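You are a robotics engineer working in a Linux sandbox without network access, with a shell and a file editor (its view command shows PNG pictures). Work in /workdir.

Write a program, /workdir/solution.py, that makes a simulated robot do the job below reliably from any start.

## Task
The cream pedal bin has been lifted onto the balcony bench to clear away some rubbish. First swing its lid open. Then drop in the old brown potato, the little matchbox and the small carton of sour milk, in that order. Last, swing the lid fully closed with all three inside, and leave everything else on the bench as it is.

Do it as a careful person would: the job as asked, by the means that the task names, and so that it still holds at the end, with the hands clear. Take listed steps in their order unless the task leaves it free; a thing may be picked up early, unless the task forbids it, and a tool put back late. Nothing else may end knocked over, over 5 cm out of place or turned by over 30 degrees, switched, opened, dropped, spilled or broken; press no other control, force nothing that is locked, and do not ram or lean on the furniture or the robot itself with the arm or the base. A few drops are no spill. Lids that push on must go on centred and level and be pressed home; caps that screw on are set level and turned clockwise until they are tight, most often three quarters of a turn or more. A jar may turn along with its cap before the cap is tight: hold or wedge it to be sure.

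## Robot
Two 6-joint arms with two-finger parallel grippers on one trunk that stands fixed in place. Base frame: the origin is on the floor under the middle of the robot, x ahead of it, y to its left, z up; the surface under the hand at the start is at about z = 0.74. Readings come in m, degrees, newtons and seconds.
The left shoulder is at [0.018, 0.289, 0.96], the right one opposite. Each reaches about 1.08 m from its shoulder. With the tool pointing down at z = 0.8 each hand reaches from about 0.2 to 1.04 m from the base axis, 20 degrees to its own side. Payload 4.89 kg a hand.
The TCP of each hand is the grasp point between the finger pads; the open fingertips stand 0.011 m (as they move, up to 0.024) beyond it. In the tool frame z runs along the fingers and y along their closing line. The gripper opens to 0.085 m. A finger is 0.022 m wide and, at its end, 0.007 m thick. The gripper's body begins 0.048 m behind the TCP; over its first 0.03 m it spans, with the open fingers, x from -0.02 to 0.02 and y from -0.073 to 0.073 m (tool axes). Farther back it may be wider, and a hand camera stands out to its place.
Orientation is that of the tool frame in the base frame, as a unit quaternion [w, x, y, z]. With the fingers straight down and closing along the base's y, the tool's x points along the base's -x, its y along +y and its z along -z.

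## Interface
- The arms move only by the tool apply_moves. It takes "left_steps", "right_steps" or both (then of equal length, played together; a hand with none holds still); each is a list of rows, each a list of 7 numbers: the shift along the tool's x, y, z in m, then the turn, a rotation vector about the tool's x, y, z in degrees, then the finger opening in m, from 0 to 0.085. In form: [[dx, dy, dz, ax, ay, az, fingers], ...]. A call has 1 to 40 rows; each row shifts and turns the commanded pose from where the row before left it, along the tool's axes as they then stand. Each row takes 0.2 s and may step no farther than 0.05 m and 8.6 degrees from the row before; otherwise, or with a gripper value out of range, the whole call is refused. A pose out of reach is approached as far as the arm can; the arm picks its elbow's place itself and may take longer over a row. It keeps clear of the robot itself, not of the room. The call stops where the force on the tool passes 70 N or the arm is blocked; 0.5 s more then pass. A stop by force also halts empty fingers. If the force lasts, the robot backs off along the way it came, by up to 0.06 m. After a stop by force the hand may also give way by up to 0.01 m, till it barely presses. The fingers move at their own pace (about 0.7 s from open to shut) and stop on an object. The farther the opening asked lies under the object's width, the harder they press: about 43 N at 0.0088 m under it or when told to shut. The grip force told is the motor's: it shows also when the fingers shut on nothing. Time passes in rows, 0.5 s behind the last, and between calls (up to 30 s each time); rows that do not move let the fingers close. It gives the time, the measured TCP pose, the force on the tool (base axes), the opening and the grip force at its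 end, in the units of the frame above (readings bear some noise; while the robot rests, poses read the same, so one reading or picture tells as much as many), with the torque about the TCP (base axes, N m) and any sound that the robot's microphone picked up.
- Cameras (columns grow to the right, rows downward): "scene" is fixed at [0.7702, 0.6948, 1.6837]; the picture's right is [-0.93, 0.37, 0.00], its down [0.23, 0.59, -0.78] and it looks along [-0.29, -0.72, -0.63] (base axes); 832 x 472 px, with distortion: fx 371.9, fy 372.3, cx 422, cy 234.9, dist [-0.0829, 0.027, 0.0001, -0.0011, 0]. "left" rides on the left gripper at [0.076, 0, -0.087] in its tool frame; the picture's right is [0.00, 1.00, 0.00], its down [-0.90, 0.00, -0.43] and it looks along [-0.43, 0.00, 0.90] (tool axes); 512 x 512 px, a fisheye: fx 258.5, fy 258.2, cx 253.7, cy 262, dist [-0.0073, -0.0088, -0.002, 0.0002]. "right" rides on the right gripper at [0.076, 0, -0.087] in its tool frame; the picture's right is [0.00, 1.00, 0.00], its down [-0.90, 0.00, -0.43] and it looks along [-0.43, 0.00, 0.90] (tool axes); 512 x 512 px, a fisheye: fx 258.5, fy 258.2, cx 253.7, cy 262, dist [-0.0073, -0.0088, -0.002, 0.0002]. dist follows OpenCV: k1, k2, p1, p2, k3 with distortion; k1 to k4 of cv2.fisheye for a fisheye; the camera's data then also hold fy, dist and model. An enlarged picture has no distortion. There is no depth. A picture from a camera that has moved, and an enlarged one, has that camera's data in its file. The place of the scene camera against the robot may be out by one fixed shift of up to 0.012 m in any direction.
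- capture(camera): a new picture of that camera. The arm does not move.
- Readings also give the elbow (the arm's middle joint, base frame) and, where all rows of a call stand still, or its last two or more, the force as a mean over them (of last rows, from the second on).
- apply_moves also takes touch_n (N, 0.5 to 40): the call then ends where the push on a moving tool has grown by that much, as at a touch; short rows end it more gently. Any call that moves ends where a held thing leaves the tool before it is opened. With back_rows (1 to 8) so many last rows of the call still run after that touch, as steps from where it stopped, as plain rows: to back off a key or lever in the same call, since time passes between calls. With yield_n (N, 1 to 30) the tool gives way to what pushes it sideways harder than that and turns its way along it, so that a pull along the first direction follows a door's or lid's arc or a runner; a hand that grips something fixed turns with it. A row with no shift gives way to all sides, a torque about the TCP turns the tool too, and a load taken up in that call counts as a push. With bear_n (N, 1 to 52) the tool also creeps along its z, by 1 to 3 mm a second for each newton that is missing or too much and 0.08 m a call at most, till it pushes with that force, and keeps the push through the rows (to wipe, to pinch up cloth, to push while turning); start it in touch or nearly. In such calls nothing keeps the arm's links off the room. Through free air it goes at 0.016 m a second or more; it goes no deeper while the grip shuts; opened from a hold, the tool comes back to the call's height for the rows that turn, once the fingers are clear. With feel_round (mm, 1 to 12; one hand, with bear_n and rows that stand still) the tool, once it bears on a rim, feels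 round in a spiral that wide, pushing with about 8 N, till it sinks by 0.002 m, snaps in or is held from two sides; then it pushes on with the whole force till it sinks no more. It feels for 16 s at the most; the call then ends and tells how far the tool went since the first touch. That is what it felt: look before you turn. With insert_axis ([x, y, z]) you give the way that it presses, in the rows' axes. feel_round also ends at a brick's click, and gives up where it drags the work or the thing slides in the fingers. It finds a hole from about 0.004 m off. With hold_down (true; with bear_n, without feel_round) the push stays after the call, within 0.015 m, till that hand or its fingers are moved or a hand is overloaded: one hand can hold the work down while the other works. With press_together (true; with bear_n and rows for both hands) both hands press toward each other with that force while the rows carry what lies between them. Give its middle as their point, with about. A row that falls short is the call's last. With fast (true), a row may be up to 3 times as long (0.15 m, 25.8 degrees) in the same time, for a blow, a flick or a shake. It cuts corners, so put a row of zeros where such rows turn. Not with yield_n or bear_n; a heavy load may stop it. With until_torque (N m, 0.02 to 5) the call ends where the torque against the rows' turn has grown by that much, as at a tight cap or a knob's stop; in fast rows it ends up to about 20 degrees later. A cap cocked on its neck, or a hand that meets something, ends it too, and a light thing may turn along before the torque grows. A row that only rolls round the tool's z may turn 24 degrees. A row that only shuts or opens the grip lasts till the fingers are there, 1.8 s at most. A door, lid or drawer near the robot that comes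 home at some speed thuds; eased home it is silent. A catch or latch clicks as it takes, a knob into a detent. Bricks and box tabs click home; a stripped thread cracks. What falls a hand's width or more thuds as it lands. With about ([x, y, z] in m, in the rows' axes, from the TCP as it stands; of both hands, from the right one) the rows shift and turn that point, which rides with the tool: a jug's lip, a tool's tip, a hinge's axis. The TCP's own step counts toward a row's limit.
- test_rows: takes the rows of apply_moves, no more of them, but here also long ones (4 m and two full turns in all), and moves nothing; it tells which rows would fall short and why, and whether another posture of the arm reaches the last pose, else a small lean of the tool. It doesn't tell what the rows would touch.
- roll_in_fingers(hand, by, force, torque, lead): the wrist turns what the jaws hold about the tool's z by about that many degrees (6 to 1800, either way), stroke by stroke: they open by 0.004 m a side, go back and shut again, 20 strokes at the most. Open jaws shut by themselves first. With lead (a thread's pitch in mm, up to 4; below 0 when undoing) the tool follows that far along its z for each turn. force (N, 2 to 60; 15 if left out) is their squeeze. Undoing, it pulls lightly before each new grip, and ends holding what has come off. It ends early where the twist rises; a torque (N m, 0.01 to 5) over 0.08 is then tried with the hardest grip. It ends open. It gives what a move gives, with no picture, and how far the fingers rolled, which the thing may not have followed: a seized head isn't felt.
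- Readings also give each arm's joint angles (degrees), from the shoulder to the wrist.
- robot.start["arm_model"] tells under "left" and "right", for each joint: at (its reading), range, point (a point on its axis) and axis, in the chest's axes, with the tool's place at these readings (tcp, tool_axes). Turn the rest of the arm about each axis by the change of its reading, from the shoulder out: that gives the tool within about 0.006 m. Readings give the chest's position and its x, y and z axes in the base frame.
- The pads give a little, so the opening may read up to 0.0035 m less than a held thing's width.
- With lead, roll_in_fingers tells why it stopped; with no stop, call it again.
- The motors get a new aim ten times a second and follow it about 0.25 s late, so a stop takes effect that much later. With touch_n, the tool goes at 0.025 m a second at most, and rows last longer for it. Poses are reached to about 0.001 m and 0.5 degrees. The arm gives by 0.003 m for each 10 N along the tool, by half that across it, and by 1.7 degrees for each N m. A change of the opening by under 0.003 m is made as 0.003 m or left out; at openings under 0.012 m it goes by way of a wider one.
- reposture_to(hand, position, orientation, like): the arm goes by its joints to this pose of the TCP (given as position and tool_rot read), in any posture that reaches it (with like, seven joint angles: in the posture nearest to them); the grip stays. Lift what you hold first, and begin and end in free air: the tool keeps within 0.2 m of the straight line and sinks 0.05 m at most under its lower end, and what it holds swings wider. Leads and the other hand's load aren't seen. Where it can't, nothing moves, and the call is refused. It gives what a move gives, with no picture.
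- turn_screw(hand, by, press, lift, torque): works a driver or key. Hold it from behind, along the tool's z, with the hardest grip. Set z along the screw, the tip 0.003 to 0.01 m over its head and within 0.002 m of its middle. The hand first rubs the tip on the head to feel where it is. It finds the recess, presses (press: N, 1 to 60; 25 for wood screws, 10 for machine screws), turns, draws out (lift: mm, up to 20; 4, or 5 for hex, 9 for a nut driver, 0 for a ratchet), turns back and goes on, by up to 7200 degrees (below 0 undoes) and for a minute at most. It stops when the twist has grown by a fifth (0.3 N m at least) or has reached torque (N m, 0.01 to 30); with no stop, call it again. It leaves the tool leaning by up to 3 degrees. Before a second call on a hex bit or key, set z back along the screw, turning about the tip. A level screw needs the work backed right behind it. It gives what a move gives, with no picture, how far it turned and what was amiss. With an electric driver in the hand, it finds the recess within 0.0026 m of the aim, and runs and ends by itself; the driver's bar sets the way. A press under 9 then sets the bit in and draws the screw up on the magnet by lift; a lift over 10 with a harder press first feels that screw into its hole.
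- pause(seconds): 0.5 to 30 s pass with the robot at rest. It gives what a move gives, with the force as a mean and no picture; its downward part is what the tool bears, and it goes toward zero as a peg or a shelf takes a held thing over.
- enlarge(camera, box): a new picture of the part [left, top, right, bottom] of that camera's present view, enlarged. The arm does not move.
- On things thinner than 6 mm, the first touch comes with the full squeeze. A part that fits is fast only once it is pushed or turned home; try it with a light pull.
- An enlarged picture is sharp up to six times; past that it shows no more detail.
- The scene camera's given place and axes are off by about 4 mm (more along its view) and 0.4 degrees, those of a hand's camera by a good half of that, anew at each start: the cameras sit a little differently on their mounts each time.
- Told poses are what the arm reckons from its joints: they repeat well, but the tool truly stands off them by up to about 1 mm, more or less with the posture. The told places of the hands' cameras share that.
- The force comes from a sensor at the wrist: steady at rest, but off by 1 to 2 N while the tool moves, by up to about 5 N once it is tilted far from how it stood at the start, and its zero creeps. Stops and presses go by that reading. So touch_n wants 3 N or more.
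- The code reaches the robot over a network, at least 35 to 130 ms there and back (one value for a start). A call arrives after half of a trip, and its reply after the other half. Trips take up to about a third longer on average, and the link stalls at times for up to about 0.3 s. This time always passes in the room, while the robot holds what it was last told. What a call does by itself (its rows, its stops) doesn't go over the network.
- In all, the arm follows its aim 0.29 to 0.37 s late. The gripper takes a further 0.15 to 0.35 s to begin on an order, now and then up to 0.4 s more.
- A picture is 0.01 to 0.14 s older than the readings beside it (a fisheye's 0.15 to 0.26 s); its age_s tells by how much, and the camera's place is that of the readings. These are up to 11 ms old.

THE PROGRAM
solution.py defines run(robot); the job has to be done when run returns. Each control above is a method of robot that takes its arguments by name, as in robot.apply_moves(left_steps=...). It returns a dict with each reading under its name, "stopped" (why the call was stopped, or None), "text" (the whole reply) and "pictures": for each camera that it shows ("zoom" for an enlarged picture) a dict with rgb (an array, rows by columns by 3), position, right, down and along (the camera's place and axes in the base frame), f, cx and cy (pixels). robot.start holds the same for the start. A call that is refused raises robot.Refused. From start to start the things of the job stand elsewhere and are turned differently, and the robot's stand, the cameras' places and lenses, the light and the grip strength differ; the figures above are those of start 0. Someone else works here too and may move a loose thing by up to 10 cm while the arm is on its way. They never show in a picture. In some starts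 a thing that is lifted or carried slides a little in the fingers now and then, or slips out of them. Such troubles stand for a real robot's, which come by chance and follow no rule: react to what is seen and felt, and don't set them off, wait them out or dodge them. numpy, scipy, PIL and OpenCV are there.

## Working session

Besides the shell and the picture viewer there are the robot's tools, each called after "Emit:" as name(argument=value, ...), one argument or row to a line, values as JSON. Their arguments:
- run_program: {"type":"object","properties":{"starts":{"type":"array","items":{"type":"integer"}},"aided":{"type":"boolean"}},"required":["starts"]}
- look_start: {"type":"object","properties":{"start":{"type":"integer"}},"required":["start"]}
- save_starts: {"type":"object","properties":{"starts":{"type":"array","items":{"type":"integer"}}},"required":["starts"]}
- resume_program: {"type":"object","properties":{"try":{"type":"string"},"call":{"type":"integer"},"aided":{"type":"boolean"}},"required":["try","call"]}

Start 0 reads:
clock: 0.0
left_position: [0.3375, 0.1911, 1.4612]
left_tool_rot: [0.0, -0.001, 1.0, 0.0]
left_ft_force: [0.0, 0.0, 0.0]
left_wrist_torque: [0.0, 0.0, 0.0]
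left_width: 0.0853
left_grasp_force: 0.0
left_joint angles: [17.7, 0.7, 0.0, 35.1, 35.8, 90.0, 17.7]
left_elbow: [0.0619, 0.412, 1.3851]
right_position: [0.359, -0.1475, 1.4608]
right_tool_rot: [0.0, 0.0, 1.0, 0.0]
right_ft_force: [0.0, 0.0, 0.0]
right_wrist_torque: [0.0, 0.0, 0.0]
right_width: 0.0853
right_grasp_force: 0.3
right_joint angles: [23.0, 7.8, 0.0, 27.0, 34.8, 90.0, 23.0]
right_elbow: [0.11, -0.3909, 1.3809]
chest position: [-0.0001, -0.0002, 0.96]
chest axes: [[1.0, 0.0004, 0.0], [-0.0004, 1.0, 0.0], [0.0, 0.0, 1.0]]
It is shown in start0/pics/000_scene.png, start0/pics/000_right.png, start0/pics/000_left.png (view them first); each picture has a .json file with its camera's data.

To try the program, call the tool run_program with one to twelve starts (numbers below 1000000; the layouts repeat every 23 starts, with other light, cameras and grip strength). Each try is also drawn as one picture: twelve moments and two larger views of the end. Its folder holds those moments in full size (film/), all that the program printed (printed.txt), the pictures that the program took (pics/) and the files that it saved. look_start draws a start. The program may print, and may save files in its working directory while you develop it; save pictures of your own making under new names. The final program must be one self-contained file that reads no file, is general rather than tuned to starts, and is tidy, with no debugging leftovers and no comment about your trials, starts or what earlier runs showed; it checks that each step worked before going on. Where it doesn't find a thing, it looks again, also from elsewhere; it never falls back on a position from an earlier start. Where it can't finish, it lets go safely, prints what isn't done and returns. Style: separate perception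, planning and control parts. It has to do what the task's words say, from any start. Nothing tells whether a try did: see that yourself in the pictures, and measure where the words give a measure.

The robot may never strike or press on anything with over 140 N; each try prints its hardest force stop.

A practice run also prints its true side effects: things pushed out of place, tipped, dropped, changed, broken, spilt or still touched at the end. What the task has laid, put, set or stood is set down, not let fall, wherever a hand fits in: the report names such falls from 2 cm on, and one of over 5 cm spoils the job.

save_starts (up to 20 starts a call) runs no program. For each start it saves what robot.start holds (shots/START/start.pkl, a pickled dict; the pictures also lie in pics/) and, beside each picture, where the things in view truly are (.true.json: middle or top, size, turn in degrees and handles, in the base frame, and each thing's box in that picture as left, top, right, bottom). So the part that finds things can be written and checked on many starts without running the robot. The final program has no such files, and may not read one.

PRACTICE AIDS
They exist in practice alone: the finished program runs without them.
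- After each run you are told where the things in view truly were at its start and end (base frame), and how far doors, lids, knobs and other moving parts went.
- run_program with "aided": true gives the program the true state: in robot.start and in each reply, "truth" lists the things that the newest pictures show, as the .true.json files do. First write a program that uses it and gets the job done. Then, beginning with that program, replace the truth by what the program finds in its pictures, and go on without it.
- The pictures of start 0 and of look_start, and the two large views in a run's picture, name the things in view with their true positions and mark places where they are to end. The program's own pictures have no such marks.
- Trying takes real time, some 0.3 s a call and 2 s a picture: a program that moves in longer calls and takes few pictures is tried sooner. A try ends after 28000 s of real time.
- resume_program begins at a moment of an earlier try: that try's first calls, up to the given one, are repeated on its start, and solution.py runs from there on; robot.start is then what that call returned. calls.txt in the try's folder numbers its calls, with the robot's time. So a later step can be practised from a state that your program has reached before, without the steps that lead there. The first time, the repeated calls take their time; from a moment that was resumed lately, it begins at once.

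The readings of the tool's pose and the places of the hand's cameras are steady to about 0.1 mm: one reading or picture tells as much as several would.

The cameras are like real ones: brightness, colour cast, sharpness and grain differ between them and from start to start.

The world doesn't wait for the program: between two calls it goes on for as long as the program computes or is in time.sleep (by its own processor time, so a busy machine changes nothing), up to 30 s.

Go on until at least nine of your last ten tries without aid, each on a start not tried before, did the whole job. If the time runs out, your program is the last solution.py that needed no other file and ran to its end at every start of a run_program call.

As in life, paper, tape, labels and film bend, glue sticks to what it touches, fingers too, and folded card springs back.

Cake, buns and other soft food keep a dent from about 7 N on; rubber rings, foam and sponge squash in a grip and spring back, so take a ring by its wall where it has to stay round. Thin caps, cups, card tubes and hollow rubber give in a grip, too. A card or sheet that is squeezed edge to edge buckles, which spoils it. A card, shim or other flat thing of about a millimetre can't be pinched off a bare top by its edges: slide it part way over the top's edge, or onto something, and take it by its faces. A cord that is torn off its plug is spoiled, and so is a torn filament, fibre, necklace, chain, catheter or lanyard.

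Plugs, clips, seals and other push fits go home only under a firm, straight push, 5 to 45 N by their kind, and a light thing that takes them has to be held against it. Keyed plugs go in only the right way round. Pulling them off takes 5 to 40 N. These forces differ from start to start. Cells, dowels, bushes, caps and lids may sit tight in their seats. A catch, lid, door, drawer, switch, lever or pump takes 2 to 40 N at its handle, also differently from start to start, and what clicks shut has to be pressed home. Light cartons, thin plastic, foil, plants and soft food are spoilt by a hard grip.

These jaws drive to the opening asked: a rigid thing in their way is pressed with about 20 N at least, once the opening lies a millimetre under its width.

```bash
cd /workdir; ls -laR . | head -50; cat start0/pics/*.json; nproc; free -g; python3 -c "import cv2, numpy, scipy; print(cv2.__version__, numpy.__version__, scipy.__version__)"; pip list 2>/dev/null
```

```text
.:
total 16
drwxr-xr-x  4 agent agent 4096 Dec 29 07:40 .
drwxr-xr-x 22 root  root  4096 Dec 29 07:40 ..
drwxr-xr-x  2 agent agent 4096 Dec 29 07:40 pics
drwxr-xr-x  3 agent agent 4096 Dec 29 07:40 start0

./pics:
total 8
drwxr-xr-x 2 agent agent 4096 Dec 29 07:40 .
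drwxr-xr-x 4 agent agent 4096 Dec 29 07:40 ..

./start0:
total 12
drwxr-xr-x 3 agent agent 4096 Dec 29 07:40 .
drwxr-xr-x 4 agent agent 4096 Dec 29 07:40 ..
drwxr-xr-x 2 agent agent 4096 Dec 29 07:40 pics

./start0/pics:
total 1420
drwxr-xr-x 2 agent agent   4096 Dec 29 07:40 .
drwxr-xr-x 3 agent agent   4096 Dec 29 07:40 ..
-rw-r--r-- 1 agent agent    269 Jan  1  1970 000_left.json
-rw-r--r-- 1 agent agent 397725 Jan  1  1970 000_left.png
-rw-r--r-- 1 agent agent    274 Jan  1  1970 000_right.json
-rw-r--r-- 1 agent agent 381940 Jan  1  1970 000_right.png
-rw-r--r-- 1 agent agent    276 Jan  1  1970 000_scene.json
-rw-r--r-- 1 agent agent 644380 Jan  1  1970 000_scene.png
{"position": [0.2623, 0.1911, 1.5478], "right": [0.0002, 1.0, -0.0004], "down": [0.903, -0.0, 0.4297], "along": [0.4297, -0.0005, -0.903], "f": 258.5, "cx": 253.7, "cy": 262.0, "fy": 258.2, "dist": [-0.0073, -0.0088, -0.002, 0.0002], "model": "fisheye", "age_s": 0.199}{"position": [0.2838, -0.1469, 1.5471], "right": [0.0005, 1.0, -0.0014], "down": [0.9029, 0.0002, 0.4298], "along": [0.4298, -0.0015, -0.9029], "f": 258.5, "cx": 253.7, "cy": 262.0, "fy": 258.2, "dist": [-0.0073, -0.0088, -0.002, 0.0002], "model": "fisheye", "age_s": 0.228}{"position": [0.7702, 0.6948, 1.6837], "right": [-0.9292, 0.3695, 0.0], "down": [0.2326, 0.5851, -0.7769], "along": [-0.2871, -0.7219, -0.6296], "f": 371.9, "cx": 422.0, "cy": 234.9, "fy": 372.3, "dist": [-0.0829, 0.027, 0.0001, -0.0011, 0], "model": "radial", "age_s": 0.087}2
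               total        used        free      shared  buff/cache   available
Mem:               3           0           3           0           0           3
Swap:              0           0           0
4.12.0 2.3.5 1.16.1
```

View /workdir/start0/pics/000_scene.png

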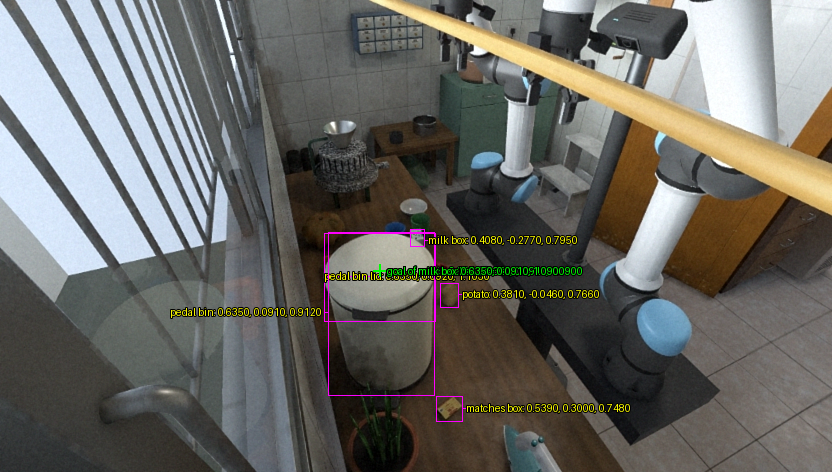

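View /workdir/start0/pics/000_right.png

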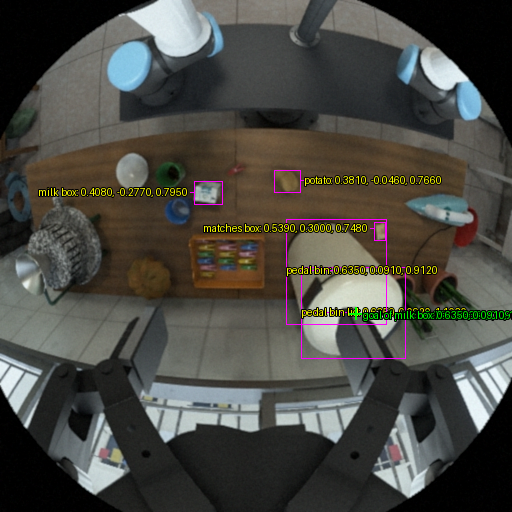

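View /workdir/start0/pics/000_left.png

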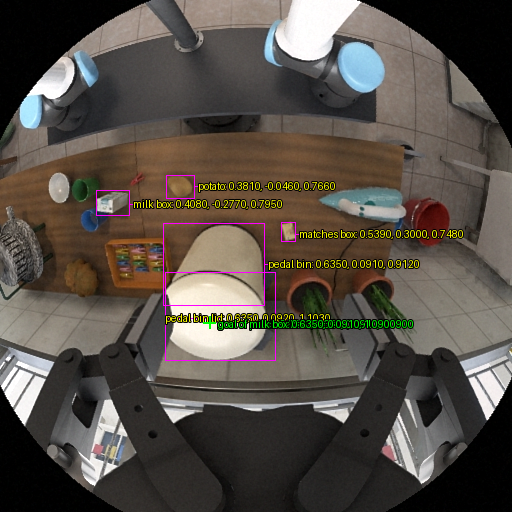

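Emit:
save_starts(
  starts=[0,1,2,3,4,5,6,7,8,9,10,11,12,13,14,15,16,17,18,19],
)

```text
shots/0: start.pkl, pics/000_scene.true.json, pics/000_right.true.json, pics/000_left.true.json
shots/1: start.pkl, pics/000_scene.true.json, pics/000_right.true.json, pics/000_left.true.json
shots/2: start.pkl, pics/000_scene.true.json, pics/000_right.true.json, pics/000_left.true.json
shots/3: start.pkl, pics/000_scene.true.json, pics/000_right.true.json, pics/000_left.true.json
shots/4: start.pkl, pics/000_scene.true.json, pics/000_right.true.json, pics/000_left.true.json
shots/5: start.pkl, pics/000_scene.true.json, pics/000_right.true.json, pics/000_left.true.json
shots/6: start.pkl, pics/000_scene.true.json, pics/000_right.true.json, pics/000_left.true.json
shots/7: start.pkl, pics/000_scene.true.json, pics/000_right.true.json, pics/000_left.true.json
shots/8: start.pkl, pics/000_scene.true.json, pics/000_right.true.json, pics/000_left.true.json
shots/9: start.pkl, pics/000_scene.true.json, pics/000_right.true.json, pics/000_left.true.json
shots/10: start.pkl, pics/000_scene.true.json, pics/000_right.true.json, pics/000_left.true.json
shots/11: start.pkl, pics/000_scene.true.json, pics/000_right.true.json, pics/000_left.true.json
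shots/12: start.pkl, pics/000_scene.true.json, pics/000_right.true.json, pics/000_left.true.json
shots/13: start.pkl, pics/000_scene.true.json, pics/000_right.true.json, pics/000_left.true.json
shots/14: start.pkl, pics/000_scene.true.json, pics/000_right.true.json, pics/000_left.true.json
shots/15: start.pkl, pics/000_scene.true.json, pics/000_right.true.json, pics/000_left.true.json
shots/16: start.pkl, pics/000_scene.true.json, pics/000_right.true.json, pics/000_left.true.json
shots/17: start.pkl, pics/000_scene.true.json, pics/000_right.true.json, pics/000_left.true.json
shots/18: start.pkl, pics/000_scene.true.json, pics/000_right.true.json, pics/000_left.true.json
shots/19: start.pkl, pics/000_scene.true.json, pics/000_right.true.json, pics/000_left.true.json
```

```bash
cd /workdir; ls shots/0 shots/0/pics; cat shots/0/pics/000_left.true.json; echo; python3 -c "
import pickle
s=pickle.load(open('shots/0/start.pkl','rb'))
for k,v in s.items():
    if k=='pictures':
        for c,p in v.items(): print(c,{a:(b if a!='rgb' else b.shape) for a,b in p.items()})
    else: print(k,':',v)
"
```

```text
shots/0:
pics
start.pkl

shots/0/pics:
000_left.json
000_left.png
000_left.true.json
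000_right.json
000_right.png
000_right.true.json
000_scene.json
000_scene.png
000_scene.true.json
{"time_s": 0.0, "things": [{"name": "pedal bin lid", "centre": [0.635, 0.092, 1.103], "handles": [[0.693, 0.215, 1.091]], "moves": "turns", "axis": [0.9, -0.43, 0.0], "pivot": [0.582, -0.022, 1.089], "now": -0.0, "shut_open": [0.0, 94.0], "box": [165, 272, 275, 360]}, {"name": "potato", "centre": [0.381, -0.046, 0.766], "size": [0.083, 0.058, 0.053], "yaw": -112.0, "tilt": 0, "foot_top_z": [0.74, 0.793], "box": [166, 175, 194, 198]}, {"name": "pedal bin", "centre": [0.635, 0.091, 0.912], "size": [0.25, 0.25, 0.345], "yaw": 155.0, "tilt": 0, "foot_top_z": [0.74, 1.085], "box": [163, 223, 264, 305]}, {"name": "matches box", "centre": [0.539, 0.3, 0.748], "size": [0.055, 0.036, 0.016], "yaw": 17.0, "tilt": 0, "foot_top_z": [0.74, 0.756], "box": [281, 222, 295, 241]}, {"name": "milk box", "centre": [0.408, -0.277, 0.795], "size": [0.06, 0.04, 0.11], "yaw": 80.0, "tilt": 0, "foot_top_z": [0.74, 0.85], "box": [96, 190, 129, 215]}]}
stopped : None
text : clock: 0.0
left_position: [0.3375, 0.1911, 1.4612]
left_tool_rot: [0.0, -0.001, 1.0, 0.0]
left_ft_force: [0.0, 0.0, 0.0]
left_wrist_torque: [0.0, 0.0, 0.0]
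left_width: 0.0853
left_grasp_force: 0.0
left_joint angles: [17.7, 0.7, 0.0, 35.1, 35.8, 90.0, 17.7]
left_elbow: [0.0619, 0.412, 1.3851]
right_position: [0.359, -0.1475, 1.4608]
right_tool_rot: [0.0, 0.0, 1.0, 0.0]
right_ft_force: [0.0, 0.0, 0.0]
right_wrist_torque: [0.0, 0.0, 0.0]
right_width: 0.0853
right_grasp_force: 0.3
right_joint angles: [23.0, 7.8, 0.0, 27.0, 34.8, 90.0, 23.0]
right_elbow: [0.11, -0.3909, 1.3809]
chest position: [-0.0001, -0.0002, 0.96]
chest axes: [[1.0, 0.0004, 0.0], [-0.0004, 1.0, 0.0], [0.0, 0.0, 1.0]]
clock : 0.0
left_position : [0.3375, 0.1911, 1.4612]
left_tool_rot : [0.0, -0.001, 1.0, 0.0]
left_ft_force : [0.0, 0.0, 0.0]
left_wrist_torque : [0.0, 0.0, 0.0]
left_width : 0.0853
left_grasp_force : 0.0
left_joint angles : [17.7, 0.7, 0.0, 35.1, 35.8, 90.0, 17.7]
left_elbow : [0.0619, 0.412, 1.3851]
right_position : [0.359, -0.1475, 1.4608]
right_tool_rot : [0.0, 0.0, 1.0, 0.0]
right_ft_force : [0.0, 0.0, 0.0]
right_wrist_torque : [0.0, 0.0, 0.0]
right_width : 0.0853
right_grasp_force : 0.3
right_joint angles : [23.0, 7.8, 0.0, 27.0, 34.8, 90.0, 23.0]
right_elbow : [0.11, -0.3909, 1.3809]
chest position : [-0.0001, -0.0002, 0.96]
chest axes : [[1.0, 0.0004, 0.0], [-0.0004, 1.0, 0.0], [0.0, 0.0, 1.0]]
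scene {'position': array([0.7702, 0.6948, 1.6837]), 'right': array([-0.9292,  0.3695,  0.    ]), 'down': array([ 0.2326,  0.5851, -0.7769]), 'along': array([-0.2871, -0.7219, -0.6296]), 'f': 371.9, 'cx': 422.0, 'cy': 234.9, 'fy': 372.3, 'dist': array([-0.0829,  0.027 ,  0.0001, -0.0011,  0.    ]), 'model': 'radial', 'age_s': 0.087, 'rgb': (472, 832, 3)}
right {'position': array([ 0.2838, -0.1469,  1.5471]), 'right': array([ 5.0e-04,  1.0e+00, -1.4e-03]), 'down': array([9.029e-01, 2.000e-04, 4.298e-01]), 'along': array([ 0.4298, -0.0015, -0.9029]), 'f': 258.5, 'cx': 253.7, 'cy': 262.0, 'fy': 258.2, 'dist': array([-0.0073, -0.0088, -0.002 ,  0.0002]), 'model': 'fisheye', 'age_s': 0.228, 'rgb': (512, 512, 3)}
left {'position': array([0.2623, 0.1911, 1.5478]), 'right': array([ 2.e-04,  1.e+00, -4.e-04]), 'down': array([ 0.903 , -0.    ,  0.4297]), 'along': array([ 4.297e-01, -5.000e-04, -9.030e-01]), 'f': 258.5, 'cx': 253.7, 'cy': 262.0, 'fy': 258.2, 'dist': array([-0.0073, -0.0088, -0.002 ,  0.0002]), 'model': 'fisheye', 'age_s': 0.199, 'rgb': (512, 512, 3)}
arm_model : {'left': {'at': [17.69, 0.67, 0.0, 35.06, 35.75, 90.0, 17.74], 'range': [[-170.0, 170.0], [-95.0, 112.0], [0.0, 0.0], [2.0, 164.0], [-66.0, 273.0], [-170.0, 170.0], [-175.0, 175.0]], 'point': [[0.06, 0.42, 0.0], [0.0181, 0.2885, 0.0], [0.0181, 0.2885, 0.0], [0.0626, 0.4118, 0.425], [0.2808, 0.3422, 0.7432], [0.2422, 0.2212, 0.7432], [0.3375, 0.1908, 0.6432]], 'axis': [[0.0, 0.0, -1.0], [0.3039, 0.9527, 0.0], [0.0, 0.0, 0.0], [0.3039, 0.9527, 0.0], [-0.3039, -0.9527, 0.0], [0.9527, -0.3039, 0.0003], [-0.0003, 0.0001, 1.0]], 'slides': [False, False, False, False, False, False, False], 'tcp': [0.3375, 0.1908, 0.5012], 'tool_axes': [[-1.0, -0.0008, -0.0003], [-0.0008, 1.0, -0.0001], [0.0003, -0.0001, -1.0]]}, 'right':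 {'at': [23.05, 7.8, 0.0, 27.05, 34.83, 90.05, 23.03], 'range': [[-170.0, 170.0], [-95.0, 112.0], [0.0, 0.0], [2.0, 164.0], [-66.0, 273.0], [-170.0, 170.0], [-175.0, 175.0]], 'point': [[0.06, -0.42, 0.0], [0.006, -0.293, 0.0], [0.006, -0.293, 0.0], [0.1103, -0.391, 0.4211], [0.3164, -0.3033, 0.7428], [0.2667, -0.1864, 0.7428], [0.3587, -0.1474, 0.6428]], 'axis': [[0.0, 0.0, 1.0], [-0.3915, 0.9202, 0.0], [0.0, 0.0, 0.0], [-0.3915, 0.9202, 0.0], [0.3915, -0.9202, 0.0], [-0.9202, -0.3915, 0.0002], [0.0002, -0.0009, -1.0]], 'slides': [False, False, False, False, False, False, False], 'tcp': [0.3587, -0.1475, 0.5007], 'tool_axes': [[-1.0, -0.0004, -0.0002], [-0.0004, 1.0, -0.0009], [0.0002, -0.0009, -1.0]]}}
```

Emit:
save_starts(
  starts=[20,21,22,23,24,25,26,27,28,29,30,31,32,33,34,35,36,37,38,39],
)

```text
shots/20: start.pkl, pics/000_scene.true.json, pics/000_right.true.json, pics/000_left.true.json
shots/21: start.pkl, pics/000_scene.true.json, pics/000_right.true.json, pics/000_left.true.json
shots/22: start.pkl, pics/000_scene.true.json, pics/000_right.true.json, pics/000_left.true.json
shots/23: start.pkl, pics/000_scene.true.json, pics/000_right.true.json, pics/000_left.true.json
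shots/24: start.pkl, pics/000_scene.true.json, pics/000_right.true.json, pics/000_left.true.json
shots/25: start.pkl, pics/000_scene.true.json, pics/000_right.true.json, pics/000_left.true.json
shots/26: start.pkl, pics/000_scene.true.json, pics/000_right.true.json, pics/000_left.true.json
shots/27: start.pkl, pics/000_scene.true.json, pics/000_right.true.json, pics/000_left.true.json
shots/28: start.pkl, pics/000_scene.true.json, pics/000_right.true.json, pics/000_left.true.json
shots/29: start.pkl, pics/000_scene.true.json, pics/000_right.true.json, pics/000_left.true.json
shots/30: start.pkl, pics/000_scene.true.json, pics/000_right.true.json, pics/000_left.true.json
shots/31: start.pkl, pics/000_scene.true.json, pics/000_right.true.json, pics/000_left.true.json
shots/32: start.pkl, pics/000_scene.true.json, pics/000_right.true.json, pics/000_left.true.json
shots/33: start.pkl, pics/000_scene.true.json, pics/000_right.true.json, pics/000_left.true.json
shots/34: start.pkl, pics/000_scene.true.json, pics/000_right.true.json, pics/000_left.true.json
shots/35: start.pkl, pics/000_scene.true.json, pics/000_right.true.json, pics/000_left.true.json
shots/36: start.pkl, pics/000_scene.true.json, pics/000_right.true.json, pics/000_left.true.json
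shots/37: start.pkl, pics/000_scene.true.json, pics/000_right.true.json, pics/000_left.true.json
shots/38: start.pkl, pics/000_scene.true.json, pics/000_right.true.json, pics/000_left.true.json
shots/39: start.pkl, pics/000_scene.true.json, pics/000_right.true.json, pics/000_left.true.json
```

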